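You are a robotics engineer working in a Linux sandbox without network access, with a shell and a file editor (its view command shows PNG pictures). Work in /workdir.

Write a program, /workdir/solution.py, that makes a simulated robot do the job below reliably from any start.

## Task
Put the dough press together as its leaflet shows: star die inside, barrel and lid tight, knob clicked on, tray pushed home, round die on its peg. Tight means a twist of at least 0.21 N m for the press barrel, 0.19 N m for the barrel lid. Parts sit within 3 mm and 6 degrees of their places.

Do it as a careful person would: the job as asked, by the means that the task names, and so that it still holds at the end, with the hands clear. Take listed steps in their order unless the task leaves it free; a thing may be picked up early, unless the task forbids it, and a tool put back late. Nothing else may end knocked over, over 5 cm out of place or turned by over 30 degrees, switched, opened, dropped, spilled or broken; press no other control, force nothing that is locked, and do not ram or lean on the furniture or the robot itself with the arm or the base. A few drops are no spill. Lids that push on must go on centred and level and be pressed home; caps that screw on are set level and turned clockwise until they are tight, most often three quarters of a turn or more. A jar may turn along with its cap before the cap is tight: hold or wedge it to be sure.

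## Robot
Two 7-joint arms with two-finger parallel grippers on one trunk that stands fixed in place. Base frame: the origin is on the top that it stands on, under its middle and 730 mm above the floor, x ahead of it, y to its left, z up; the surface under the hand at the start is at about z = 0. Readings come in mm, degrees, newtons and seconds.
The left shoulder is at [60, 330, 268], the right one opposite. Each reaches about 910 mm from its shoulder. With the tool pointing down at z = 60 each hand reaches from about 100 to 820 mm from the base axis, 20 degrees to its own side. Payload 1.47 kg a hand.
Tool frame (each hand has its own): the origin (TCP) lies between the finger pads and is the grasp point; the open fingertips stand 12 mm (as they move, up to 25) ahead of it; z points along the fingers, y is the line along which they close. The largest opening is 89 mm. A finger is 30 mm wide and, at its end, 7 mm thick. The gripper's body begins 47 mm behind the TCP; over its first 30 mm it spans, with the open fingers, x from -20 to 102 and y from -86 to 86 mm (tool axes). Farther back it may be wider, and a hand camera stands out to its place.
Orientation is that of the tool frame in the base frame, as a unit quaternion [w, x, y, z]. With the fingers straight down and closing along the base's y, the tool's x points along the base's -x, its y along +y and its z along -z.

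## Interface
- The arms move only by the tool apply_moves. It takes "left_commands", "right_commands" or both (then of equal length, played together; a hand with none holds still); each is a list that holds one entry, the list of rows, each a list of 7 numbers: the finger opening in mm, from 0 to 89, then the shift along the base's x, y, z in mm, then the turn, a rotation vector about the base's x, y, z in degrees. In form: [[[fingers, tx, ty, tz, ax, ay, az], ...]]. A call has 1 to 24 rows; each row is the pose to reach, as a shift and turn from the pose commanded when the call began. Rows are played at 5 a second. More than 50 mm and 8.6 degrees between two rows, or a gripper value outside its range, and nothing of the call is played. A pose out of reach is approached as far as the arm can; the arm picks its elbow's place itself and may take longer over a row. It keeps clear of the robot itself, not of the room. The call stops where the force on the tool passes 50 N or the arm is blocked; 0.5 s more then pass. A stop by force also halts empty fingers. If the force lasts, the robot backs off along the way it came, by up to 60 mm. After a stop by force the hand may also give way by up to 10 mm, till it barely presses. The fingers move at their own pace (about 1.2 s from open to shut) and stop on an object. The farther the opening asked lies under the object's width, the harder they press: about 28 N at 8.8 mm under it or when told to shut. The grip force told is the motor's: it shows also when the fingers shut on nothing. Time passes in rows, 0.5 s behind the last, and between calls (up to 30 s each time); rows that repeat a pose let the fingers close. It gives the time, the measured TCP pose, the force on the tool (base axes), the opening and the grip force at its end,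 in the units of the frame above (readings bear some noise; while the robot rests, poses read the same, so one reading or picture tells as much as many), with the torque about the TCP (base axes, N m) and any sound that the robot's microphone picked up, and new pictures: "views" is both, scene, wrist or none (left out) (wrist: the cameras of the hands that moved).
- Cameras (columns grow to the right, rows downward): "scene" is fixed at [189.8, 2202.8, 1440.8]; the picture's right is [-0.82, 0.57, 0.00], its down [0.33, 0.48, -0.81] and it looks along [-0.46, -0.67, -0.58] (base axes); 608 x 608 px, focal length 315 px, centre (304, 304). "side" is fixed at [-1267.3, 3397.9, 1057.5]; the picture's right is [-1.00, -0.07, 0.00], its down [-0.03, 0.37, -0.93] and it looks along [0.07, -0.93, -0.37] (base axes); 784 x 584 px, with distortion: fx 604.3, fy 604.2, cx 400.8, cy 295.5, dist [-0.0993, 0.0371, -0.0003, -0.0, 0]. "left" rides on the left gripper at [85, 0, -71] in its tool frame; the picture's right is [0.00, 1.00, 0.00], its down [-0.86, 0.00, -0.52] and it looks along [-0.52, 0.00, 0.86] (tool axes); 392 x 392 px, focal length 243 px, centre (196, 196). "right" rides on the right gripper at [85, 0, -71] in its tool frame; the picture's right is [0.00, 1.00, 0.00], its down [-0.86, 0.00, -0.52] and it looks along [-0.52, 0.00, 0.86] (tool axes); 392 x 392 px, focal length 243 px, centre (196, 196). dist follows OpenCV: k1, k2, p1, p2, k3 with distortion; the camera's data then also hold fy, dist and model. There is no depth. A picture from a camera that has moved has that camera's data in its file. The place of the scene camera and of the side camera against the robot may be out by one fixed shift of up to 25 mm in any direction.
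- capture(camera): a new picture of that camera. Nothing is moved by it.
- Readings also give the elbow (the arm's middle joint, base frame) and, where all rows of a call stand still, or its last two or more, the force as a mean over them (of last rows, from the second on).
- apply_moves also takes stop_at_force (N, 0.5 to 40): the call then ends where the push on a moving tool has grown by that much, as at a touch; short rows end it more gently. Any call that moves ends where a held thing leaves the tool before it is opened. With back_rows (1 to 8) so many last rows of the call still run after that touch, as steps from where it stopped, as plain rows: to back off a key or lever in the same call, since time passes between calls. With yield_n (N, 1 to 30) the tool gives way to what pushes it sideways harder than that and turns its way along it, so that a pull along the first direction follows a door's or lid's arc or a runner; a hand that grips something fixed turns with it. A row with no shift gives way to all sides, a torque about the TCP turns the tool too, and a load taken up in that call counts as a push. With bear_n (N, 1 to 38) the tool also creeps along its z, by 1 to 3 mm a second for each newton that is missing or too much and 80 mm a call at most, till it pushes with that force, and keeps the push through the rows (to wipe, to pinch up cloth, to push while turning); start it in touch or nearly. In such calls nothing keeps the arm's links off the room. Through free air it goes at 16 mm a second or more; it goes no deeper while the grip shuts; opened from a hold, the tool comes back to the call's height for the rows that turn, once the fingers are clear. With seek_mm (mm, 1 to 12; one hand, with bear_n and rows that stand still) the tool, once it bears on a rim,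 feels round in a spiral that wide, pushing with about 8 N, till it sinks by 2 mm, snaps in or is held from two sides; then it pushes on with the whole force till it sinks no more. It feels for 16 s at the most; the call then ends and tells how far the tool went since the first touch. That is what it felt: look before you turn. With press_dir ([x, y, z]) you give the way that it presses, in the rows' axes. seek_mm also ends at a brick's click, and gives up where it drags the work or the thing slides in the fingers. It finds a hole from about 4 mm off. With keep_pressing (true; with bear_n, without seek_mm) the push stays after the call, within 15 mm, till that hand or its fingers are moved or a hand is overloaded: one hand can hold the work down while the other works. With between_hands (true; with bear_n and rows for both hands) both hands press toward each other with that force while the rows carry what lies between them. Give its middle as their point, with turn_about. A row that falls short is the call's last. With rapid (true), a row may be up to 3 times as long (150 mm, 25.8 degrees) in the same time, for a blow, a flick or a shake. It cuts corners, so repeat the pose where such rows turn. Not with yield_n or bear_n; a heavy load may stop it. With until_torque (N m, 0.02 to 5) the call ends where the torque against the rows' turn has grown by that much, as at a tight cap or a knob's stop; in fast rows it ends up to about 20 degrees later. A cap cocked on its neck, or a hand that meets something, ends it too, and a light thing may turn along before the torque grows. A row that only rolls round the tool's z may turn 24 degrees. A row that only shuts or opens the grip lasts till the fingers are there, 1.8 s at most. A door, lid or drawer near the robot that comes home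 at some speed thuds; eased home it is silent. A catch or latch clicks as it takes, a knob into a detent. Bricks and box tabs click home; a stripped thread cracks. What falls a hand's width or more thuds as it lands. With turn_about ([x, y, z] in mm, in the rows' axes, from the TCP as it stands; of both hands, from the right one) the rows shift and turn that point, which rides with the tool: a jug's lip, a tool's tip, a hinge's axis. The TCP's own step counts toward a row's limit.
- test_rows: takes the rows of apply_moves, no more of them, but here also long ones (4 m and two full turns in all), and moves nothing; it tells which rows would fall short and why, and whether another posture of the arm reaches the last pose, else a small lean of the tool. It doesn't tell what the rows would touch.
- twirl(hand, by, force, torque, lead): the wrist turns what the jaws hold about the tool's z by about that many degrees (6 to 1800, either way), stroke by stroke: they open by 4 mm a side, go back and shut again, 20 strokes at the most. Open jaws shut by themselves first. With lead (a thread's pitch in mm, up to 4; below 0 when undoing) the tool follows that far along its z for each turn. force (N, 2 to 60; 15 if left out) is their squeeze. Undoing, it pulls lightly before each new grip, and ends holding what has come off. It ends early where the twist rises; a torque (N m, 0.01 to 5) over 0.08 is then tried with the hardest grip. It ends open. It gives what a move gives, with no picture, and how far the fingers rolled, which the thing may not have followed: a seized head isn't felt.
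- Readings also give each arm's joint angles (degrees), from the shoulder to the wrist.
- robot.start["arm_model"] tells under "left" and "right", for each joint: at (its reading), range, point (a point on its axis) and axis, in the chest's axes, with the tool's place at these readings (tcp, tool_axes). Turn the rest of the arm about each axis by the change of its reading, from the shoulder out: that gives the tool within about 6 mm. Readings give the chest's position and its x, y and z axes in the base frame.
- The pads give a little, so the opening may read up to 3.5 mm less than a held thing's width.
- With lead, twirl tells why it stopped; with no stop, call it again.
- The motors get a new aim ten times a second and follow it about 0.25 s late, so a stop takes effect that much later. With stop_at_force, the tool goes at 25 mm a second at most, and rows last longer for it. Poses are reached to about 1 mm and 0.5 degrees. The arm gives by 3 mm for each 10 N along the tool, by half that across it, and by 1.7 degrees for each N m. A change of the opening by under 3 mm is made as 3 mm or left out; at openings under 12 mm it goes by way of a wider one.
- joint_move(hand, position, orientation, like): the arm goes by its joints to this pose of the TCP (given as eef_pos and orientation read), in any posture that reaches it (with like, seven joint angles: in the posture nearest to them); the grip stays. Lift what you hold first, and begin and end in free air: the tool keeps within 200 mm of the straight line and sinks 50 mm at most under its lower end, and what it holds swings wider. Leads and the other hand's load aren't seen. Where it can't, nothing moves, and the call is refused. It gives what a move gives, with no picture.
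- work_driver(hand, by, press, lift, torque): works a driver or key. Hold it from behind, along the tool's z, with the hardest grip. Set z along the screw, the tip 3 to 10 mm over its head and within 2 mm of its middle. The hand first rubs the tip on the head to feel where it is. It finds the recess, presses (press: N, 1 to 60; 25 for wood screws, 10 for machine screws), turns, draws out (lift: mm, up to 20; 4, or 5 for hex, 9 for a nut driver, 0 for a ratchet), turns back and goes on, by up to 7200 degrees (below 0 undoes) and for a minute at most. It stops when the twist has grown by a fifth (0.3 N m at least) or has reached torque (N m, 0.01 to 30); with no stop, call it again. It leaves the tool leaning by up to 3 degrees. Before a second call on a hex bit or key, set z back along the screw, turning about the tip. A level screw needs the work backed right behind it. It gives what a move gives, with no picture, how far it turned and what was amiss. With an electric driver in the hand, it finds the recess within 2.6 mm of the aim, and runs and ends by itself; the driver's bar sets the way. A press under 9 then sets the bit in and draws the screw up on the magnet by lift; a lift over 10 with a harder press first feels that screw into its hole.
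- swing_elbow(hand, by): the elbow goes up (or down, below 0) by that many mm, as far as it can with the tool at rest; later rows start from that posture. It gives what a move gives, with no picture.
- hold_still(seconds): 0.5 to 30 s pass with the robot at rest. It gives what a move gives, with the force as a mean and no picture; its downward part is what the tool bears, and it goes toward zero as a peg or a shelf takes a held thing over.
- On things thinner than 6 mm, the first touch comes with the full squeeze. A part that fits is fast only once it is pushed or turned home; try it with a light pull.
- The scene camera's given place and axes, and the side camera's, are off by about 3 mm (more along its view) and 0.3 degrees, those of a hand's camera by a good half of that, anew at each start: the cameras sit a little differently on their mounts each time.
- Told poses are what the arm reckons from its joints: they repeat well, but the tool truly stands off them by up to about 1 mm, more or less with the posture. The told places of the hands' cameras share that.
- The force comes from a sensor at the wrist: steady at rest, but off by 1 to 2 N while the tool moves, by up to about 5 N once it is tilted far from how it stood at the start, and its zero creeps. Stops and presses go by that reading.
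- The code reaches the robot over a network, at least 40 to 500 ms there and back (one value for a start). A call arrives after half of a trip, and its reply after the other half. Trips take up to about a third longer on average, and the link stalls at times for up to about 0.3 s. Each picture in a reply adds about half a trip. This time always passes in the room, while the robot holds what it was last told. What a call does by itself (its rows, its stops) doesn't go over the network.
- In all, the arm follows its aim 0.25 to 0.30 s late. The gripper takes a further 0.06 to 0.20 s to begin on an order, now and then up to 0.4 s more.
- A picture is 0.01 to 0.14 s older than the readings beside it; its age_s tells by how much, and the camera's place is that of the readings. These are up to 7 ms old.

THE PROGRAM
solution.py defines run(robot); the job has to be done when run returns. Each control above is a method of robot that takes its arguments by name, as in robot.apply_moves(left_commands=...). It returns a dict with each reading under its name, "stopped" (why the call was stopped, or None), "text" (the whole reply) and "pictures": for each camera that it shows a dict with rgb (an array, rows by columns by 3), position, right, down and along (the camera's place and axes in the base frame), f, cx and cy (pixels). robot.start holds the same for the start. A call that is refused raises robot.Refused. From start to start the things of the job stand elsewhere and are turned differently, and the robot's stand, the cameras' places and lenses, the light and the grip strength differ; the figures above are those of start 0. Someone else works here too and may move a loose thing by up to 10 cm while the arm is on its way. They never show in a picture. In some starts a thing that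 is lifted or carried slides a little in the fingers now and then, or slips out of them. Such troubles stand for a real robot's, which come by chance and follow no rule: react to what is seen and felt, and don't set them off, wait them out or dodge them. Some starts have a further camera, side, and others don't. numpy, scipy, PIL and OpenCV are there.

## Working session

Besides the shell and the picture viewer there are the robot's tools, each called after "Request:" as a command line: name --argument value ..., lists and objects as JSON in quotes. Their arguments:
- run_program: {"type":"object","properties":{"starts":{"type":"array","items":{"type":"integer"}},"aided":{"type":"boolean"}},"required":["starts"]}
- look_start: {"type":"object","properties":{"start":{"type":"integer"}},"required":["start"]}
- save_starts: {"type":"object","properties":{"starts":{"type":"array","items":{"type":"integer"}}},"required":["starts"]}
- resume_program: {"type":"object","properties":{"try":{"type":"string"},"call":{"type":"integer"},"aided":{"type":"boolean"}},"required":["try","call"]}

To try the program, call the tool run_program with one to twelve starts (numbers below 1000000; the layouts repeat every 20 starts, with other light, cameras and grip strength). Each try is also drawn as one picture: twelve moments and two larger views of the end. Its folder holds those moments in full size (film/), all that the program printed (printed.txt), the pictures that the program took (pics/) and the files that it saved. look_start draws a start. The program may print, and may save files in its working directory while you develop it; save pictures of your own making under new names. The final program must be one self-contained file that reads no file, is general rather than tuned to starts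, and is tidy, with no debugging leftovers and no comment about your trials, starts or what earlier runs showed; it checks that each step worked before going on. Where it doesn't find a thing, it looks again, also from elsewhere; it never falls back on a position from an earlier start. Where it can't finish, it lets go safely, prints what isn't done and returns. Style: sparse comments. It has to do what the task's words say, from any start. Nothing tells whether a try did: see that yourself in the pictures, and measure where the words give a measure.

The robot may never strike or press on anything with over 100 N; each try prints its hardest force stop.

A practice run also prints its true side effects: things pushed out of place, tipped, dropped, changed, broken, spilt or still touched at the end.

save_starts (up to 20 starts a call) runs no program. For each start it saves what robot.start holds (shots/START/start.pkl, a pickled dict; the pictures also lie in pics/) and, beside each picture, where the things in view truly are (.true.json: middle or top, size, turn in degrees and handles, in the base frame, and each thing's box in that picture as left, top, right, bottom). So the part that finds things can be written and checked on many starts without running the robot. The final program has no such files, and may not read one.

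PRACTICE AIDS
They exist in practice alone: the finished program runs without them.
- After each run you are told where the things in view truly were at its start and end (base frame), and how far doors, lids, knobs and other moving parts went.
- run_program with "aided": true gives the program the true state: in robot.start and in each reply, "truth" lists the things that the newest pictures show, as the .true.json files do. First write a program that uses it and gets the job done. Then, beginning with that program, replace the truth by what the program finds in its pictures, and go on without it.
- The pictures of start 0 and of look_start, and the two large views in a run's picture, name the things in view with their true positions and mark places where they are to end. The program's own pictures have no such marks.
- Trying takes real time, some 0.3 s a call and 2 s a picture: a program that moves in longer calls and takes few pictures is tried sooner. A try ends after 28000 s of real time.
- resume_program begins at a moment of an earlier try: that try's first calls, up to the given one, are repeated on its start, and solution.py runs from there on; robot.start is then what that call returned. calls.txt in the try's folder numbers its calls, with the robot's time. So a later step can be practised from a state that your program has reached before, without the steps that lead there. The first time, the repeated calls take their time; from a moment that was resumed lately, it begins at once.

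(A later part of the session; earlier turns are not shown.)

```bash
cd /workdir/dev && cat p3_arm.py p4_motion.py
```

```text
# Kinematics and clearance

# Balls that cover the right arm at its zero readings, from its foot: link, x, y, z, radius
ARM_BALLS = np.array([
    (0, 0, 0, 200, 52), (0, 0, 15, 267, 62), (1, 0, 85, 267, 58), (1, 0, 85, 330, 52), (1, 0, 60, 385, 52),
    (1, 0, 10, 420, 55), (2, 0, 0, 470, 50), (2, 25, 5, 520, 52), (2, 52, 15, 560, 72), (3, 52, -75, 560, 75),
    (3, 25, -85, 610, 38), (3, 0, -70, 650, 38), (3, -25, 0, 640, 46), (3, -25, 0, 680, 47), (3, -25, 0, 725, 46),
    (4, -25, 0, 775, 44), (4, -25, -35, 815, 40), (4, -25, -70, 855, 36), (4, -25, -70, 904, 45),
    (5, -25, 0, 904, 42), (5, -65, 0, 905, 48), (5, -101, 0, 895, 44), (5, -101, 0, 945, 42),
    (5, -101, 0, 985, 40)], float)
GRIPPER_BALLS = np.array([(0, 0, -5, 42), (0, 50, -55, 40), (0, -50, -55, 40), (0, 0, -90, 55), (0, 0, -150, 48),
                          (90, 0, -84, 28), (-46, 0, -98, 27)], float)
# The camera post between the arms
POST_FOOT = [lathe((54, 0), (54, 62)), lathe((40, 62), (40, 90)), slab(-100, 70, -25, 25, 88, 107)]
POST = [-22, 0, 107], [-120, 0, 800], 34
# The joint angles within which the arms are kept
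COMFORT = np.array([[-80, -62, -85, 15, -115, -25, -170], [125, 85, 85, 178, 115, 155, 170]], float)
LINK = np.r_[ARM_BALLS[:, 0], np.full(len(GRIPPER_BALLS), 7)].astype(int)
RADII = np.r_[ARM_BALLS[:, 4], GRIPPER_BALLS[:, 3]]


def hand_balls(opening):
    """Balls that cover the gripper and its camera in the tool frame: x, y, z, radius."""
    tip, g = tip_reach(opening), opening / 2
    side = [(x, g + 3.5, tip - z, 3.8) for x in (-12, -4, 4, 12) for z in (4, 11)]
    side += [(x, g + 7.5, tip - z, 8) for x in (-8, 8) for z in (21, 33, 45)]
    side += [(0, g + 16, tip - 50, 11), (0, g + 27, tip - 64, 11), (0, g + 38, tip - 80, 11), (0, g + 24, -80, 12),
             (3, 27, -75, 27), (0, 15, -102, 37), (0, 8, -135, 41), (0, 48, -168, 13)]
    side += [(x, y, -58, 12) for x in (-10, 17) for y in (13, 39)]
    middle = [(0, 0, -166, 42), (-46, 0, -98, 26), (90, 0, -84, 25), (58, 0, -110, 14)]
    return np.array(side + [(x, -y, z, r) for x, y, z, r in side] + middle, float)


class Arm:
    def __init__(self, start, hand):
        model = start["arm_model"][hand]
        chest = Pose(np.array(start["chest position"], float), np.array(start["chest axes"], float).T)
        self.low, self.high = np.array(model["range"], float).T
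        self.set_axes(chest.at(model["point"]), np.array(model["axis"], float) @ chest.R.T)
        tool_axes = Rotation.from_matrix(chest.R @ np.array(model["tool_axes"], float).T).as_matrix()
        R, t = (a[0] for a in self.frames(-np.array(model["at"], float)))
        self.set_axes(np.einsum("jab,jb->ja", R, self.point) + t, np.einsum("jab,jb->ja", R, self.axis))
        self.tcp = Pose(t[6], R[6]) * Pose(chest.at(model["tcp"]), tool_axes)
        self.foot = self.point[0] * [1, 1, 0]
        self.inward = -np.sign(self.foot[1])
        self.centres = np.vstack([ARM_BALLS[:, 1:4] * [1, self.inward, 1] + self.foot, self.tcp.at(GRIPPER_BALLS[:, :3])])

    def set_axes(self, point, axis):
        self.point, self.axis = point, axis / norm(axis)[:, None]
        self.skew = np.array([np.cross(np.eye(3), a) for a in self.axis])

    def frames(self, q):
        q = np.radians(np.atleast_2d(q))[..., None, None]
        steps = np.eye(3) + np.sin(q) * self.skew + (1 - np.cos(q)) * (self.skew @ self.skew)
        moves = self.point - np.einsum("njab,jb->nja", steps, self.point)
        R, t = [steps[:, 0]], [moves[:, 0]]
        for j in range(1, 7):
            t.append(t[-1] + np.einsum("nab,nb->na", R[-1], moves[:, j]))
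            R.append(R[-1] @ steps[:, j])
        return np.stack(R, 1), np.stack(t, 1)

    def tool(self, q):
        R, t = self.frames(q)
        return R[:, 6] @ self.tcp.p + t[:, 6], R[:, 6] @ self.tcp.R

    def balls(self, q):
        R, t = self.frames(q)
        link = np.minimum(LINK, 6)
        return np.einsum("nmab,mb->nma", R[:, link], self.centres) + t[:, link]

    def seed(self, p, swivel):
        q = np.tile([0.0, -5, 0, 125, 0, 60, 0], (len(p), 1))
        q[:, 0] = self.inward * np.degrees(np.arctan2(*(p - self.foot)[:, 1::-1].T)) - swivel
        q[:, 2] = swivel
        return q

    def solve(self, p, axes, q, rounds=25):
        """Joint angles for many poses at once, the third joint kept as in q; and which were reached."""
        q, free = np.array(q, float), [0, 1, 3, 4, 5]
        for _ in range(rounds):
            R, t = self.frames(q)
            at, z = R[:, 6] @ self.tcp.p + t[:, 6], R[:, 6] @ self.tcp.R[:, 2]
            error = np.concatenate([(p - at) / 300, axes[:, :, 2] - z], 1)
            if np.abs(error).max() < 3e-4:
                break
            spin = np.einsum("njab,jb->nja", R[:, free], self.axis[free])
            pivot = np.einsum("njab,jb->nja", R[:, free], self.point[free]) + t[:, free]
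            J = np.concatenate([np.cross(spin, at[:, None] - pivot) / 300, np.cross(spin, z[:, None])], 2)
            step = np.linalg.solve(J @ J.transpose(0, 2, 1) + 5e-4 * np.eye(5), J @ error[..., None])[..., 0]
            q[:, free] += np.degrees(step / np.maximum(1, np.abs(step).max(1, keepdims=True) / 0.5))
            q[:, :6] = np.clip(q[:, :6], self.low[:6], self.high[:6])
        now = self.tool(q)[1]
        roll = np.degrees(np.arctan2((axes[:, :, 0] * now[:, :, 1]).sum(1), (axes[:, :, 0] * now[:, :, 0]).sum(1)))
        q[:, 6] = wrap(q[:, 6] + roll * np.sign(self.axis[6] @ self.tcp.R[:, 2]))
        return q, norm(error) < 3e-3

    def strain(self, q):
        """How awkward a posture is."""
        room = np.minimum(q - self.low, self.high - q)
        return (np.maximum(0, 35 - room) ** 2).sum(1) / 150 + 100 * ((room < 7) | (q != np.clip(q, *COMFORT))).any(1) \
            + np.abs(q[:, 2]) / 60 + np.maximum(0, 25 - np.abs(q[:, 5])) / 5 + (np.abs(q[:, 4]) / 90) ** 2 \
            + np.maximum(0, -q[:, 1] - 45) / 10 + np.maximum(0, 45 - q[:, 3]) / 10


def solid_distance(points, pose, pieces):
    """Distance to convex pieces, each taken as its bounding box cut by its bounding cylinder."""
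    local = (points - pose.p) @ pose.R
    radial = norm(local[..., :2])
    best = np.inf
    for piece in pieces:
        low, high = piece.min(0), piece.max(0)
        d = np.maximum(low - local, local - high)
        box = norm(np.maximum(d, 0)) + np.minimum(d.max(-1), 0)
        r = radial - norm(piece[:, :2]).max()
        tube = np.hypot(np.maximum(r, 0), np.maximum(d[..., 2], 0)) + np.minimum(np.maximum(r, d[..., 2]), 0)
        best = np.minimum(best, np.maximum(box, tube))
    return best


def rod_distance(points, a, b, radius):
    a, b = np.asarray(a, float), np.asarray(b, float)
    share = np.clip((points - a) @ (b - a) / ((b - a) @ (b - a)), 0, 1)
    return norm(points - a - share[..., None] * (b - a)) - radius


class Bench:
    """What is known of the table: the stand, the leaflet and where each part is."""

    def __init__(self):
        self.stand = None
        self.leaflet = None
        self.parts = {}
        self.fitted = set()
        self.tumbled = set()
        self.last_seen = {}

    def forget(self, name, near=None):
        """The part has to be looked for again; given a place near it, it may now be any way up."""
        pose = self.parts.pop(name, None)
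        self.fitted.discard(name)
        if near is not None:
            self.tumbled.add(name)
            self.last_seen[name] = near * [1, 1, 0]
        elif pose is not None:
            self.last_seen[name] = pose.at(PARTS[name].middle) * [1, 1, 0]

    def screens(self):
        """What may hide a part: the foot of the post, and the pieces of the press that stand over its plate."""
        pieces = POST_FOOT + ([] if self.stand is None else [self.stand.at(piece) for piece in STAND[2:]])
        return pieces + [piece for name in self.fitted & {BARREL, LID} for piece in PARTS[name].at(self.parts[name])]

    def possible(self, name, pose):
        """Whether the part can be there without reaching into the table or the stand."""
        points = pose.at(PARTS[name].points)
        return points[:, 2].min() > -7 and solid_distance(points, self.stand, STAND[:3] + STAND[4:]).min() > -3.5

    def leaflet_distance(self, points):
        if self.leaflet is not None:
            (x, y, z), half = np.moveaxis(points - self.leaflet.p, -1, 0), 220
        else:
            foot = 420 if self.stand is None else self.stand.p[0] + 90
            (x, y, z), half = np.moveaxis(points - foot * X, -1, 0), 2000
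        d = np.stack([(LEAN * z - x) / np.hypot(1, LEAN) - 5, np.abs(y) - half, z - 268], -1)
        return norm(np.maximum(d, 0)) + np.minimum(d.max(-1), 0)

    def room_distance(self, points):
        """Distance to the walls, the leaflet and the camera post."""
        front, right = (630, -490) if self.stand is None else self.stand.p[:2] + [371, -575]
        walls = np.minimum(front - points[..., 0], points[..., 1] - right)
        post = np.minimum(solid_distance(points, upright(), POST_FOOT), rod_distance(points, *POST))
        return np.minimum(np.minimum(walls, post), self.leaflet_distance(points))

    def clutter_distance(self, points, skip=()):
        """Distance to the stand, the parts and the kit next door."""
        if self.stand is None:
            return points[..., 2] - 150
        best = solid_distance(points, self.stand, STAND + FITTINGS)
        for name, pose in self.parts.items():
            if name not in skip:
                best = np.minimum(best, solid_distance(points, pose, PARTS[name].pieces))
        return np.minimum(best, solid_distance(points, self.stand, NEXT_KIT))


# Motion

SWIVELS = (0.0, 25.0, -25.0, 55.0, -55.0)
LIFTS = np.array([0.0, 8, 20, 35, 55, 80, 110, 135, 165, 200])
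ROOM = 22.0
# Costs from here on mean that a move can't be made
BARRED = 100.0


@dataclass
class Load:
    """A held part: its pose in the tool frame, its width there, how it can rest, and what fit_slide read at first."""
    name: str
    held: Pose
    width: float
    rest: Pose
    sag: float = None


def other(hand):
    return HANDS[hand == "left"]


def between(ours, theirs):
    """Room between two arms' balls, for many postures of the first."""
    return (norm(ours[:, :, None] - theirs) - RADII[:, None] - RADII).min((1, 2)) - 20


def placed(poses, balls, lift):
    return np.array([pose.at(balls[:, :3]) for pose in poses]) + np.reshape(lift, (-1, 1, 1)) * Z


def crowding(gap):
    """The cost of working with so little room round the gripper."""
    return np.maximum(0, 30 - gap) ** 2 / 40 + BARRED * (gap < 1.5)


class Mover:
    """Both arms: readings, clearance-checked joint moves and straight moves."""

    def __init__(self, robot):
        self.robot, self.bench = robot, Bench()
        self.state = dict(robot.start)
        self.arms = {h: Arm(robot.start, h) for h in HANDS}
        self.aim = {h: self.pose(h) for h in HANDS}
        self.opening = {h: min(89.0, self.width(h)) for h in HANDS}
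        self.load = {h: None for h in HANDS}
        self.fix = {h: None for h in HANDS}
        self.parked = set()
        self.random = np.random.default_rng(0)
        self.whim = 0.0

    def call(self, control, **arguments):
        try:
            reply = getattr(self.robot, control)(**arguments)
        except self.robot.Refused as refusal:
            raise Refusal(f"{control} was refused: {refusal}") from None
        self.state.update(reply)
        for hand, load in self.load.items():
            if load and self.width(hand) < load.width - 7:
                self.load[hand] = None
                self.bench.forget(load.name, self.pose(hand).p)
                raise Trouble(f"the {load.name} slipped out of the fingers")
        if "left the tool" in (reply["stopped"] or ""):
            self.call("hold_still", seconds=1.5)
        return reply

    def pose(self, hand):
        w, x, y, z = self.state[hand + "_orientation"]
        return Pose(np.array(self.state[hand + "_eef_pos"], float), Rotation.from_quat([x, y, z, w]).as_matrix())

    def joints(self, hand):
        return np.array(self.state[hand + "_joint angles"], float)

    def width(self, hand):
        return float(self.state[hand + "_grip_width"])

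    def aimed(self, hand, goal=None):
        """Rows count from the commanded pose, so keep track of it."""
        now = self.pose(hand)
        near = goal is not None and norm(goal.p - now.p) < 2.5 and norm(rotvec(goal.R @ now.R.T)) < 1.5
        self.aim[hand] = goal if near else now

    def play(self, hand, rows, **options):
        aim, last = self.aim[hand], rows[-1]
        commands = [[float(v) for v in (self.opening[hand], *row)] for row in rows]
        reply = self.call("apply_moves", **{hand + "_commands": [commands]}, **options)
        free = not reply["stopped"] and set(options) <= {"stop_at_force"}
        self.aimed(hand, Pose(aim.p + last[:3], turn(last[3:], 1) @ aim.R) if free else None)
        return reply

    def grip(self, hand, opening):
        self.opening[hand] = float(np.clip(opening, 0, 89))
        self.play(hand, np.zeros((2, 6)))

    def line(self, hand, goal, step, **options):
        """Straight move; returns the last reply."""
        for _ in range(20):
            now = self.aim[hand]
            way = np.r_[goal.p - now.p, rotvec(goal.R @ now.R.T)]
            count = int(np.ceil(max(norm(way[:3]) / step, norm(way[3:]) / 6, 1)))
            rows = [way * (k + 1) / count for k in range(min(count, 23))]
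            reply = self.play(hand, rows + rows[-1:], **options)
            if reply["stopped"] or len(rows) == count:
                return reply
        raise Trouble(f"the {hand} hand made no headway")

    def go(self, hand, goal, step=25.0):
        for _ in range(2):
            stopped = self.line(hand, goal, step)["stopped"]
            if stopped:
                raise Trouble(f"the {hand} hand was {stopped}")
            if norm(self.pose(hand).p - goal.p) < 3:
                return
        raise Trouble(f"the {hand} hand did not get there")

    def touch(self, hand, goal, force=5.0, step=2.0):
        """Move toward the goal till something is in the way twice at one place. Returns whether anything was."""
        last = np.inf
        for _ in range(6):
            stopped = self.line(hand, goal, step, stop_at_force=force)["stopped"]
            left = norm(self.pose(hand).p - goal.p)
            if not stopped and left > 5:
                raise Trouble(f"the {hand} hand did not get there")
            if not stopped or left > last - 0.8:
                break
            last = left
        return bool(stopped)

    def look(self, hand):
        self.call("hold_still", seconds=0.5)
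        picture = self.call("capture", camera=hand)["pictures"][hand]
        return View(picture, self.pose(hand), self.width(hand), self.fix[hand], self.bench.screens())

    def headroom(self, poses, balls, lift=0.0):
        """Height of the gripper at many poses over what clears the loose parts, even if they have been shifted."""
        centres, floor = placed(poses, balls, lift), 25.0
        for name in set(PARTS) - self.bench.fitted - {load.name for load in self.load.values() if load}:
            pose, top = self.bench.parts.get(name), PARTS[name].height
            if pose is not None:
                away = norm((centres - pose.at(PARTS[name].middle))[..., :2]) - balls[:, 3]
                top = pose.at(PARTS[name].points)[:, 2].max() - np.maximum(0, away - 130)
            floor = np.maximum(floor, top)
        return (centres[..., 2] - balls[:, 3] - floor - 30).min(1)

    def tool_balls(self, hand, load=None):
        load = load or self.load[hand]
        if load is None:
            return hand_balls(self.width(hand))
        points = load.held.at(PARTS[load.name].points)
        return np.vstack([hand_balls(load.width), np.c_[points, np.full(len(points), 3.0)]])

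    def tool_gap(self, poses, balls, skip=(), lift=0.0):
        """Room between the gripper at many poses and the things on and round the table."""
        centres = placed(poses, balls, lift)
        gap = np.minimum(self.bench.room_distance(centres), self.bench.clutter_distance(centres, skip))
        for arm in self.arms.values():
            gap = np.minimum(gap, rod_distance(centres, arm.foot, arm.foot + 260 * Z, 62))
        return (gap - balls[:, 3]).min(1)

    def lifts(self, poses, balls, least=0.0):
        """How far to lift from each of these poses so as to be in the clear."""
        lifts = LIFTS[LIFTS >= least]
        merit = [np.minimum(self.tool_gap(poses, balls, lift=lift), ROOM + 4) - 0.02 * lift
                 + 10 * np.minimum(self.headroom(poses, balls, lift), 0) for lift in lifts]
        return lifts[np.argmax(merit, 0)]

    def arm_gap(self, hand, q):
        """Room between the arm and the room, itself and both pedestals, at many postures."""
        centres = self.arms[hand].balls(q)
        gap = (self.bench.room_distance(centres) - RADII)[:, (LINK > 0) & (LINK < 7)].min(1)
        forearm = (LINK > 3) & (LINK < 7)
        low = centres[:, forearm]
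        gap = np.minimum(gap, (np.minimum(self.bench.clutter_distance(low), low[..., 2]) - RADII[forearm]).min(1))
        a, b = np.nonzero((LINK[:, None] - LINK >= 3) & (LINK[:, None] >= 5) & ~((LINK[:, None] == 7) & (LINK == 4)))
        gap = np.minimum(gap, (norm(centres[:, a] - centres[:, b]) - RADII[a] - RADII[b]).min(1) + 10)
        for side, bottom, top, radius in ((hand, 0, 200, 52), (other(hand), 0, 200, 55), (other(hand), 267, 330, 150)):
            foot = self.arms[side].foot
            rod = rod_distance(centres, foot + bottom * Z, foot + top * Z, radius)
            gap = np.minimum(gap, (rod - RADII)[:, LINK > 3].min(1))
        return gap

    def postures(self, hand, tracks):
        """For tracks of equally many poses: the best first posture of each, and the cost of following it."""
        arm, count = self.arms[hand], len(tracks)
        p = np.tile([[pose.p for pose in track] for track in tracks], (len(SWIVELS), 1, 1))
        R = np.tile([[pose.R for pose in track] for track in tracks], (len(SWIVELS), 1, 1, 1))
        q, cost, first = arm.seed(p[:, 0], np.repeat(SWIVELS, count)), np.zeros(len(p)), None
        for k in range(p.shape[1]):
            last = q
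            q, reached = arm.solve(p[:, k], R[:, k], q, 10 if k else 25)
            gap = self.arm_gap(hand, q)
            cost = np.maximum(cost, arm.strain(q) + np.maximum(0, 70 - gap) ** 2 / 600 + BARRED * (~reached | (gap < 8)))
            if k:
                cost += BARRED * (np.abs(q - last).max(1) > 70)
            else:
                first = q
        cost += np.abs(first - self.joints(hand)).max(1) / 150 + min(self.whim, 8) * self.random.random(len(cost))
        best = cost.reshape(-1, count).argmin(0) * count + np.arange(count)
        return first[best], cost[best]

    def cheapest(self, hand, tracks, extra=0.0):
        """Index, first posture and cost of the track that suits this arm best."""
        q, cost = self.postures(hand, tracks)
        best = int(np.argmin(cost + extra))
        return best, q[best], (cost + extra)[best]

    def path_gap(self, hand, q):
        poses, balls = [Pose(*pose) for pose in zip(*self.arms[hand].tool(q))], self.tool_balls(hand)
        theirs = self.arms[other(hand)].balls(self.joints(other(hand)))[0]
        return np.min([self.tool_gap(poses, balls), self.headroom(poses, balls) + ROOM + 5, self.arm_gap(hand, q),
                       between(self.arms[hand].balls(q), theirs)], 0)

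    def route(self, hand, goal, room, gain):
        """The corners of a clear way through joint space: straight, over the top, or where two random trees meet.

        From a tight spot at either end the way has to gain so many mm of room for each degree."""
        arm, ends = self.arms[hand], np.array([self.joints(hand), goal])
        spare = self.path_gap(hand, ends) - 3

        def reach(a, b):
            q = np.linspace(a, b, int(np.abs(a - b).max() / 3) + 2)
            needed = np.minimum(room, (spare + gain * np.abs(q[:, None] - ends).max(2)).min(1))
            blocked = self.path_gap(hand, q) < needed
            return q[max(blocked.argmax() - 2, 0)] if blocked.any() else b

        def grow(tree, aim):
            way = min(tree, key=lambda way: norm(way[-1] - aim))
            tree.append(way + [reach(way[-1], aim)])
            return tree[-1][-1]

        def pruned(way):
            k = next(k for k in range(len(way) - 1, 0, -1) if k == 1 or reach(way[0], way[k]) is way[k])
            return [way[k]] + (pruned(way[k:]) if k < len(way) - 1 else [])

        p, R = arm.tool(ends)
        raised = [arm.solve(p + lift * Z, R, ends)[0] for lift in (30, 60, 120, 200)]
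        for way in [[ends[0], goal]] + [[ends[0], *pair, goal] for pair in raised]:
            if all(reach(a, b) is b for a, b in zip(way, way[1:])):
                return pruned(way)
        trees = [[ends[0]]], [[goal]]
        for k in range(300):
            aim = ends[0] + self.random.random() * (goal - ends[0]) + self.random.normal(0, 12 + k / 8, 7)
            tip = grow(trees[k % 2], np.clip(np.clip(aim, *COMFORT), arm.low + 10, arm.high - 10))
            if grow(trees[1 - k % 2], tip) is tip:
                return pruned(trees[0][-1] + trees[1][-1][-2::-1])
        return None

    def leg(self, hand, q, halvings=3):
        """One joint move; where it is refused, two shorter ones."""
        p, R = (a[0] for a in self.arms[hand].tool(q))
        x, y, z, w = Rotation.from_matrix(R).as_quat()
        try:
            stopped = self.call("joint_move", hand=hand, position=p.tolist(),
                                orientation=[float(v) for v in (w, x, y, z)], like=q.tolist())["stopped"]
        except Refusal:
            if not halvings:
                raise
            self.leg(hand, (self.joints(hand) + q) / 2, halvings - 1)
            return self.leg(hand, q, halvings - 1)
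        self.aimed(hand, None if stopped else Pose(p, R))
        if stopped:
            raise Trouble(f"the {hand} arm was {stopped}")

    def follow(self, hand, goal):
        way = self.route(hand, goal, ROOM, 0.7) or self.route(hand, goal, ROOM / 2, 0.08)
        if not way:
            raise Blocked(f"there was no clear way for the {hand} arm")
        self.parked.discard(hand)
        for corner in way:
            start = self.joints(hand)
            legs = int(np.ceil((np.abs(corner - start) / [45, 45, 45, 45, 60, 60, 200]).max() + 1e-6))
            for q in np.linspace(start, corner, legs + 1)[1:]:
                self.leg(hand, q)

    def rise(self, hand):
        """Lift straight up till the gripper and its load are in the clear; a load under the deck is drawn out first."""
        load, stand = self.load[hand], self.bench.stand
        if load:
            tool = stand.inverse() * self.aim[hand]
            x, y, z = (tool * load.held).at(PARTS[load.name].points).T
            side, under = np.sign(tool.p[0]), x[(np.abs(x - 3) < 41) & (np.abs(y) < 46) & (z < DECK_TOP - 10)]
            if len(under):
                self.touch(hand, self.aim[hand].shifted((46 * side - under[np.argmin(side * under)]) * stand.R[:, 0]), 12, 4)
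        start = self.aim[hand]
        lift = self.lifts([start], self.tool_balls(hand))[0]
        stopped = lift > 0 and self.line(hand, start.shifted(lift * Z), 20)["stopped"]
        if stopped:
            raise Trouble(f"the {hand} hand was {stopped}")

    def park(self, hand, posture):
        """Fold the arm away on its own side, clear of the other arm's way to this posture and of its work there."""
        busy = self.arms[other(hand)].balls(np.linspace(self.joints(other(hand)), posture, 6))
        busy = [*busy, *(busy[-1] + lift * Z * (LINK > 2)[:, None] for lift in (-140, -70, 60))]
        options = np.array([(a, b, 0, d, 0, 180 - d - b - tilt, 0) for a in (40, 20, 0, -15, -35)
                            for b in (-45, -30) for d in (110, 125) for tilt in (0, 20)], float)
        options[:, 6] = np.clip(self.joints(hand)[6], -120, 120)
        options = np.vstack([self.joints(hand), options])
        ours = self.arms[hand].balls(options)
        room = np.min([between(ours, theirs) for theirs in busy], 0)
        if hand in self.parked and room[0] > min(40, room.max() - 10):
            return
        self.rise(hand)
        p = self.arms[hand].tool(options)[0]
        merit = 10 * np.minimum(np.minimum(self.path_gap(hand, options), room), 45) \
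            + np.minimum(np.abs(p[:, 1]), 450) - 0.5 * p[:, 0]
        self.follow(hand, options[1 + np.argmax(merit[1:])])
        self.parked.add(hand)

    def travel(self, hand, posture):
        self.rise(hand)
        try:
            self.park(other(hand), posture)
        except Blocked:
            self.park(hand, self.joints(other(hand)))
            self.park(other(hand), posture)
        self.follow(hand, posture)
```

```bash
cd /workdir/dev && cat p5_find.py p6_look.py
```

```text
# Finding things

def nudge(values):
    return Pose(np.asarray(values[:3], float), Rotation.from_rotvec(np.radians(values[3:6])).as_matrix())


def part_misfit(view, outline, part, pose):
    """A flat part's side may be too dark to show, so its outline may lie anywhere across that side."""
    whole = view.misfit(outline, part.at(pose))
    if part.face is None:
        return whole
    face = pose.at(part.face if pose.R[2, 2] > 0 else 2 * part.middle - part.face)
    face = view.misfit(outline, [face])
    return np.where(whole > 0, whole, np.where(face < 0, face, 0.1 * whole))


def blob_misfit(sights, part, pose):
    """Misfit of the outlines in (view, blob) pairs; where another colour borders one, it may hide the part."""
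    misfits = []
    for view, blob in sights:
        some = slice(None, None, max(1, len(blob.outline) // 80))
        misfit = part_misfit(view, blob.outline[some], part, pose) - 0.2
        misfits.append(np.where(blob.beside[some] & (misfit < 0), 0.3 * misfit, misfit))
    return np.concatenate(misfits)


def bare_share(view, part, pose):
    """How much of the part's silhouette lacks its colour."""
    own = view.mask(part.colour)
    shown = view.paint(part.at(pose)) & ~view.blind & (own | ~view.screened)
    lacking = shown & ~own
    return (lacking.sum() - 0.5 * (lacking & view.coloured).sum()) / (shown.sum() + 20)


def fit_pose(sights, part, guess, freedoms):
    """Fit the first so many of x, y, yaw, z and the two tilts. Returns the pose and its misfit in mm."""
    middle = guess.at(part.middle)

    def moved(values):
        x, y, yaw, z, roll, pitch = np.r_[values, np.zeros(6 - freedoms)]
        return nudge([*(middle + [x, y, z]), roll, pitch, yaw]) * guess.shifted(-middle)

    fit = least_squares(lambda x: np.r_[blob_misfit(sights, part, moved(x)), 0.03 * x], np.zeros(freedoms),
                        loss="soft_l1", f_scale=0.5, max_nfev=25, method="dogbox")
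    pose = moved(fit.x)
    error = np.sqrt(np.minimum(fit.fun[:-freedoms] ** 2, 36).mean()) * np.mean([v.scale(middle) for v, _ in sights])
    return pose, error + 10 * max(0.0, np.mean([bare_share(v, part, pose) for v, _ in sights]) - 0.4)


def fit_resting(sights, name, rest, middle, freedoms):
    """Fit the part in this resting pose, turned any way about the vertical."""
    part = PARTS[name]
    yaws = range(0, 360, 20) if name == TRAY or 1 < rest.tilt < 179 else [0]
    guesses = [upright(*middle[:2], yaw, middle[2] - rest.at(part.middle)[2]) * rest for yaw in yaws]
    costs = np.array([np.abs(blob_misfit(sights, part, guess)).mean() for guess in guesses])
    best = int(np.argmin(costs))
    tries = {best, (best + len(yaws) // 2) % len(yaws)}
    return min((fit_pose(sights, part, guesses[k], freedoms) for k in tries), key=lambda fit: fit[1])


def crossing(sights):
    """The point nearest to the lines of sight to these blobs, and how far they miss it."""
    across = [np.eye(3) - np.outer(*[view.ray(blob.centre)] * 2) for view, blob in sights]
    eyes = [view.camera.p for view, _ in sights]
    point = np.linalg.solve(sum(across) + 1e-6 * np.eye(3), sum(a @ eye for a, eye in zip(across, eyes)))
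    return point, max(norm(a @ (point - eye)) for a, eye in zip(across, eyes))


def right_way_up(views, part, pose):
    """A lid or tray has the same outline both ways up; tell them by whether the face in view is the open one."""
    flipped = pose * Pose(2 * part.middle, turn(Y, 180))
    outward = np.sign(part.cavity[0, 0, 2] - 1)
    facing = [(outward * p.R[:, 2] @ (view.camera.p - p.p) / norm(view.camera.p - p.p), view, p, q)
              for view in views for p, q in ((pose, flipped), (flipped, pose))]
    facing.sort(key=lambda f: -f[0])
    contrasts = []
    for cosine, view, open_up, _ in facing:
        if cosine > facing[0][0] - 0.15 and open_up is facing[0][2]:
            value, own = (view.sample(image, open_up.at(part.cavity)) for image in (view.value, view.mask(part.colour)))
            contrasts += list((1 - value.min(1) / np.maximum(value.max(1), 1))[own[:, :3].max(1) > 0.5])
    return facing[0][2] if not contrasts or np.median(contrasts) > 0.16 else facing[0][3]


def by_socket(views, pose):
    """The knob's outline tells little of how it is turned, but its socket shows as a dark spot."""
    part = PARTS[KNOB]
    middle = pose.at(part.middle)
    turns = np.array([turn(Z, yaw) @ turn(Y, tilt) for tilt in range(60, 181, 6) for yaw in range(0, 360, 6)])
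    rings = middle + np.einsum("nab,rkb->rnka", turns, np.array([lathe((r, 0))[::5] for r in (2, 9)]) - part.middle)
    darkness = 0
    for view in views:
        inner, outer = np.percentile(view.sample(view.value, rings), 25, 2)
        facing = turns[:, :, 2] @ (middle - view.camera.p) / norm(middle - view.camera.p)
        seen = (facing > 0.2) & (view.sample(view.mask(part.colour), rings[1]).mean(1) > 0.7)
        darkness += seen * np.maximum(0.85 - inner / np.maximum(outer, 1), 0)
    R = turns[darkness.argmax()] if darkness.max() > 0.08 else pose.R if 60 < pose.tilt < 130 else np.eye(3)
    return Pose(middle - R @ part.middle, R)


def fit_anywhere(sights, name, bench):
    """The pose of a part that may lie any way up and on anything, from two views or more; and its misfit in mm."""
    def ranked(fits):
        return sorted(((pose, error + 3 * (not bench.possible(name, pose))) for pose, error in fits), key=lambda fit: fit[1])

    part, middle = PARTS[name], crossing(sights)[0]
    seats = [bench.stand * SEATS[name].pose().shifted(-back * X) for back in ((0, 30, 60, 90) if name == TRAY else (0,))]
    fits = ranked([fit_resting(sights, name, rest, middle, 4) for rest in resting_poses(name)]
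                  + [fit_pose(sights, part, seat, 4) for seat in seats])
    askew = ranked(fit_pose(sights, part, pose, 6) for pose, _ in fits[:3])[0]
    level = askew[1] > 0.7 * fits[0][1] - 0.1 or norm(askew[0].R[2] - fits[0][0].R[2]) < 0.08
    pose, error = fits[0] if level else askew
    views = [view for view, _ in sights]
    if name == KNOB:
        pose = by_socket(views, pose)
    elif part.cavity is not None:
        pose = fit_pose(sights, part, right_way_up(views, part, pose), 4 if level else 6)[0]
    elif part.height < 15 and pose.tilt > 90:
        pose = pose * Pose(2 * part.middle, turn(Y, 180))
    sunk = min((ground - part.lowest(pose) for ground in (0, PLATE_TOP, DECK_TOP)), key=abs)
    return pose.shifted(sunk * Z * (abs(sunk) < 2.5)), error


def fit_slide(view, part, guess):
    """How far a held part hangs below its guessed pose, or None where the view doesn't show it there."""
    points = np.vstack([np.empty((0, 2))] + [blob.outline[::2] for blob in view.blobs(part.colour)])
    if len(points) < 30:
        return None
    slides = np.arange(-12.0, 15.0, 0.5)
    hits = np.array([np.exp(-(part_misfit(view, points, part, guess.shifted(-s * Z)) / 1.5) ** 2).sum() for s in slides])
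    weights = np.maximum(hits - 0.7 * hits.max() - 0.3 * np.median(hits), 0) * (np.abs(slides - slides[hits.argmax()]) < 3)
    slide = weights @ slides / max(weights.sum(), 1e-9)
    return slide if hits.max() > 12 and bare_share(view, part, guess.shifted(-slide * Z)) < 0.55 else None


def stand_blob(view):
    blobs = [b for b in view.blobs("blue") if len(b.outline) > 150 and b.area * (view.camera.p[2] / view.f) ** 2 > 14000]
    return max(blobs, key=lambda b: b.area, default=None)


def fit_stand(view, guess=None):
    """The stand's pose as this view shows it, or None."""
    blob = stand_blob(view)
    if blob is None:
        return None
    if guess is None:
        guess = upright(*(view.on_level(blob.centre, 40)[:2] + [10, 30]))
    outline = blob.outline[::2]
    x = np.r_[guess.p[:2], heading(guess.R[:, 0]), 0, 0]
    for loss in ("soft_l1", "cauchy"):
        fit = least_squares(lambda x: np.r_[view.misfit(outline, [upright(*x[:4]).at(p) for p in STAND]) - x[4],
                                            x[3] / 2, x[4]], x, loss=loss, f_scale=0.5, max_nfev=30)
        x = fit.x
    return upright(*x[:4]) if np.mean(np.abs(fit.fun) < 0.8) > 0.6 else None


def calibrate(views, stand):
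    """From several views of the stand: its pose, and how each camera truly sits on its hand."""
    outlines = [stand_blob(view).outline[::3] for _, view in views]

    def misfit(x):
        fixes = dict(zip(HANDS, x[3:17].reshape(2, 7)))
        residuals = [f / [2, 2, 4, 0.2, 0.2, 0.2, 1.0] * 0.3 for f in fixes.values()] + [x[17:] * 0.3 / 0.4]
        for (hand, view), outline, play in zip(views, outlines, x[17:].reshape(-1, 3)):
            pieces = [upright(*x[:3]).at(p) + play for p in STAND]
            residuals.append(0.3 * (view.misfit(outline, pieces, view.told * nudge(fixes[hand])) - fixes[hand][6]))
        return np.concatenate(residuals)

    x = np.r_[stand.p[:2], heading(stand.R[:, 0]), np.zeros(14 + 3 * len(views))]
    x = least_squares(misfit, x, loss="soft_l1", f_scale=0.3, max_nfev=15).x
    return upright(*x[:3]), {hand: nudge(f) for hand, f in zip(HANDS, x[3:17].reshape(2, 7))}


def fit_leaflet(view, stand):
    """The leaflet's pose, from the blue plan printed near its foot, and the misfit in mm."""
    best = None, np.inf
    for blob in view.blobs("blue"):
        spot = view.on_level(blob.centre, 45)
        if blob.hidden > 0.15 or blob.area < 250 or not 100 < spot[0] - stand.p[0] < 300:
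            continue
        outline = blob.outline[cv2.convexHull(blob.outline.astype(np.float32), returnPoints=False)[:, 0]]
        fit = least_squares(lambda x: view.misfit(outline, [upright(*x).at(LEAFLET_PLAN)]), spot[:2] + [-26, 100],
                            loss="soft_l1")
        error = np.abs(fit.fun).mean() * norm(spot - view.camera.p) / view.f
        if error < min(best[1], 4):
            best = upright(*fit.x), error
    return best


# Looking round

YAWS = np.arange(-180.0, 180.0, 15.0)
# Places to look at, from the stand
SURVEY = [(-30, 270), (-50, -300), (-170, 60), (-170, -150), (130, 250), (100, -200), (-180, 280), (-150, -400),
          (110, 0), (60, -430), (260, 250), (260, -380)]
# And round the robot's own feet
NOOKS = [(90, 170), (90, -170), (190, 440), (190, -440), (-30, 170), (-30, -170)]


class Looker(Mover):
    """Keeps the bench's model up to date from the wrist cameras."""

    def __init__(self, robot):
        super().__init__(robot)
        self.doubt = {}

    def look_at(self, target, distance, yaws=YAWS, leans=(30, 15, 0), hands=HANDS):
        """A view of this point, by choice with the first of the leans; None where no camera gets there."""
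        poses, options = [], []
        for yaw, lean in itertools.product(yaws, leans):
            R = turn(Z, yaw) @ turn(Y, lean) @ DOWN
            poses.append(Pose(np.asarray(target, float) - distance * R @ turn(Y, 9) @ CAMERA_ALONG - R @ CAMERA_AT, R))
        for hand in hands:
            balls = self.tool_balls(hand)
            cramped = (self.tool_gap(poses, balls) < ROOM) | (self.headroom(poses, balls) < -10)
            extra = BARRED * cramped + np.tile(np.arange(len(leans)) / 2, len(yaws))
            _, q, cost = self.cheapest(hand, [[pose] for pose in poses], extra + 1.5 * (hand in self.parked))
            options.append((cost, hand, q))
        cost, hand, q = min(options, key=lambda option: option[0])
        if cost >= BARRED:
            return None
        self.travel(hand, q)
        if self.opening[hand] < 80:
            self.grip(hand, 89)
        return self.look(hand)

    def candidates(self, view, name):
        """Blobs of the part's colour that are neither on the leaflet, nor in the kit next door, nor another part."""
        bench, colour, found = self.bench, PARTS[name].colour, []
        others = {part: PARTS[part].at(pose) for part, pose in bench.parts.items() if part != name}
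        twins = [piece for part, pieces in others.items() if PARTS[part].colour == colour for piece in pieces]
        for blob in view.blobs(colour):
            spot = view.on_level(blob.centre, 10)
            sight = np.linspace(view.camera.p, spot, 60)
            own = (view.misfit(blob.outline, twins) > 3) & (np.abs(view.misfit(blob.outline, view.screens)) > 4.5)
            on_table = -90 < spot[0] < bench.stand.p[0] + 385 and -600 < spot[1] - bench.stand.p[1] < 465
            if own.sum() < 20 or norm(spot - view.camera.p) > 800 or not on_table:
                continue
            if BARREL in others and view.misfit(blob.outline, others[BARREL]).max() < 2 and name != PLUNGER:
                continue
            if bench.leaflet is not None and bench.leaflet_distance(sight).min() < -3:
                continue
            centre = blob.centre if own.all() else blob.outline[own].mean(0)
            found.append(Blob(int(blob.area * own.mean()), centre, blob.outline[own], blob.beside[own], blob.hidden))
        return found

    def sighting(self, view, name):
        """The least doubtful pose of the part in this view, as (doubt, pose), or None."""
        part, known, found = PARTS[name], self.bench.parts.get(name), []
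        rests = [] if name in self.bench.tumbled else resting_poses(name)[:2 if part.height > 100 else 1]
        for blob in self.candidates(view, name):
            if blob.hidden > 0.45:
                continue
            fits = []
            if known is not None and norm(view.project(known.at(part.middle)) - blob.centre) * view.scale(known.p) < 60:
                fits.append(fit_pose([(view, blob)], part, known, 3))
            if not fits or fits[0][1] > 0.9:
                for rest in rests:
                    middle = view.on_level(blob.centre, rest.at(part.middle)[2])
                    pose, error = fit_resting([(view, blob)], name, rest, middle, 3)
                    fits.append((pose, error + 0.4 * (known is not None)))
            found += [(error + 6 * blob.hidden + norm(pose.p - view.camera.p) / 200, pose) for pose, error in fits
                      if error < 2.2 and self.bench.possible(name, pose)]
        return min(found, key=lambda sighting: sighting[0], default=None)

    def note(self, view):
        """Bring the loose parts up to date from this view; returns the names seen."""
        bench, seen = self.bench, set()
        for name in STEPS:
            loose = name not in bench.fitted and all(load.name != name for load in self.load.values() if load)
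            sighting = loose and self.sighting(view, name)
            if not sighting:
                continue
            (doubt, pose), old = sighting, bench.parts.get(name)
            moved = 0 if old is None else norm(old.p - pose.p)
            if moved < 130 or self.doubt[name] > 4.5:
                seen.add(name)
                if old is None or doubt < self.doubt[name] + 0.5 or moved > 15 and doubt < 4.5:
                    bench.parts[name], self.doubt[name] = pose, doubt
        return seen

    def find_stand(self):
        spots = [(350, 60, 0), (330, -120, 0), (300, 220, 0), (330, -260, 0)]
        for view in itertools.chain(map(self.look, HANDS), (self.look_at(spot, 430) for spot in spots)):
            blob = view and stand_blob(view)
            stand = fit_stand(view) if blob and blob.hidden < 0.4 else None
            if stand is not None and abs(stand.p[2]) < 12:
                return upright(*stand.p[:2], heading(stand.R[:, 0]))
        raise Trouble("the stand was not found")

    def survey(self):
        """Find the stand, tune both cameras on it, and find the leaflet and the parts."""
        bench, views = self.bench, []
        bench.stand = self.find_stand()
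        for hand in ("right", "left"):
            outward = heading(bench.stand.p - self.arms[hand].foot)
            for yaw in sorted((60, 180, 300), key=lambda a: a * self.arms[hand].inward):
                view = self.look_at(bench.stand.at([-15, -35, 30]), 300, outward + yaw + np.array([-20, 0, 20]), (15, 0), [hand])
                if view and fit_stand(view, bench.stand):
                    views.append((hand, view))
        if any(sum(h == hand for h, _ in views) < 2 for hand in HANDS):
            raise Trouble("the stand could not be seen from enough sides")
        bench.stand, self.fix = calibrate(views, bench.stand)
        for hand, view in views:
            view.camera = view.told * self.fix[hand]
        bench.leaflet = min((fit_leaflet(view, bench.stand) for _, view in views), key=lambda fit: fit[1])[0]
        for y in (-60, -160, 40):
            view = bench.leaflet is None and self.look_at(bench.stand.at([150, y, 40]), 380, leans=(15, 0))
            if view:
                bench.leaflet = fit_leaflet(view, bench.stand)[0]
        for _, view in views:
            self.note(view)
        self.search(STEPS, [bench.stand.at([x, y, 0]) for x, y in SURVEY])

    def search(self, names, spots):
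        """Look at these spots till the parts are all seen well."""
        for spot in spots:
            if all(name in self.bench.parts and self.doubt[name] < 4.5 for name in names):
                return
            view = self.look_at(spot, 430)
            if view:
                self.note(view)

    def examine(self, name, first):
        """Look from three sides at what a (view, blob) pair shows; take it for the part if its shape fits."""
        sights, spot = [first], first[0].on_level(first[1].centre, 20)
        for yaw in (0, 120, 240):
            yaws = yaw + np.arange(-50, 51, 20)
            view = self.look_at(spot, 280, yaws, (0, 15, -15)) or self.look_at(spot, 400, yaws, (-15, -30, 30, 45))
            pairs = [(view, blob) for blob in self.candidates(view, name) if blob.hidden < 0.45] if view else []
            pairs = [pair for pair in pairs if crossing(sights + [pair])[1] < 25]
            if pairs:
                sights.append(max(pairs, key=lambda pair: pair[1].area))
                spot = np.clip(crossing(sights)[0], spot - [80, 80, 20], spot + [80, 80, 200])
        if len(sights) > 1:
            pose, error = fit_anywhere(sights[len(sights) > 2:], name, self.bench)
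            if error < 3:
                self.bench.parts[name], self.doubt[name] = pose, 4.0

    def hunt(self, name, spots):
        """Look at these spots for a part that may have come to rest on anything and any way up."""
        self.bench.tumbled.add(name)
        for spot in spots:
            view = self.look_at(spot, 430)
            blobs = self.candidates(view, name) if view else []
            for blob in sorted(blobs, key=lambda blob: -blob.area)[:2]:
                if name not in self.bench.parts and blob.area * view.scale(spot) ** 2 > 150:
                    self.examine(name, (view, blob))
            if name in self.bench.parts:
                return

    def locate(self, name):
        bench = self.bench
        if name not in bench.parts:
            last = bench.last_seen.get(name, bench.stand.p)
            spots = [last] + [bench.stand.at([x, y, 0]) for x, y in SURVEY] + [np.array([x, y, 0]) for x, y in NOOKS]
            spots.sort(key=lambda spot: norm(spot - last))
            if name not in bench.tumbled:
                self.search([name], spots[:4])
            if name not in bench.parts:
                self.hunt(name, spots)
        if name not in bench.parts:
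            raise Missing(f"the {name} was not found")
        return bench.parts[name]

    def still_there(self, hand, name):
        """Look again; whether the part is about where it was."""
        before, view = self.bench.parts[name], self.look(hand)
        self.doubt[name] += 2
        if name not in self.note(view) and bare_share(view, PARTS[name], before) > 0.55:
            self.bench.forget(name)
            return False
        now = self.bench.parts[name]
        return norm(now.p - before.p) < 10 and norm(rotvec(now.R @ before.R.T)) < 10
```

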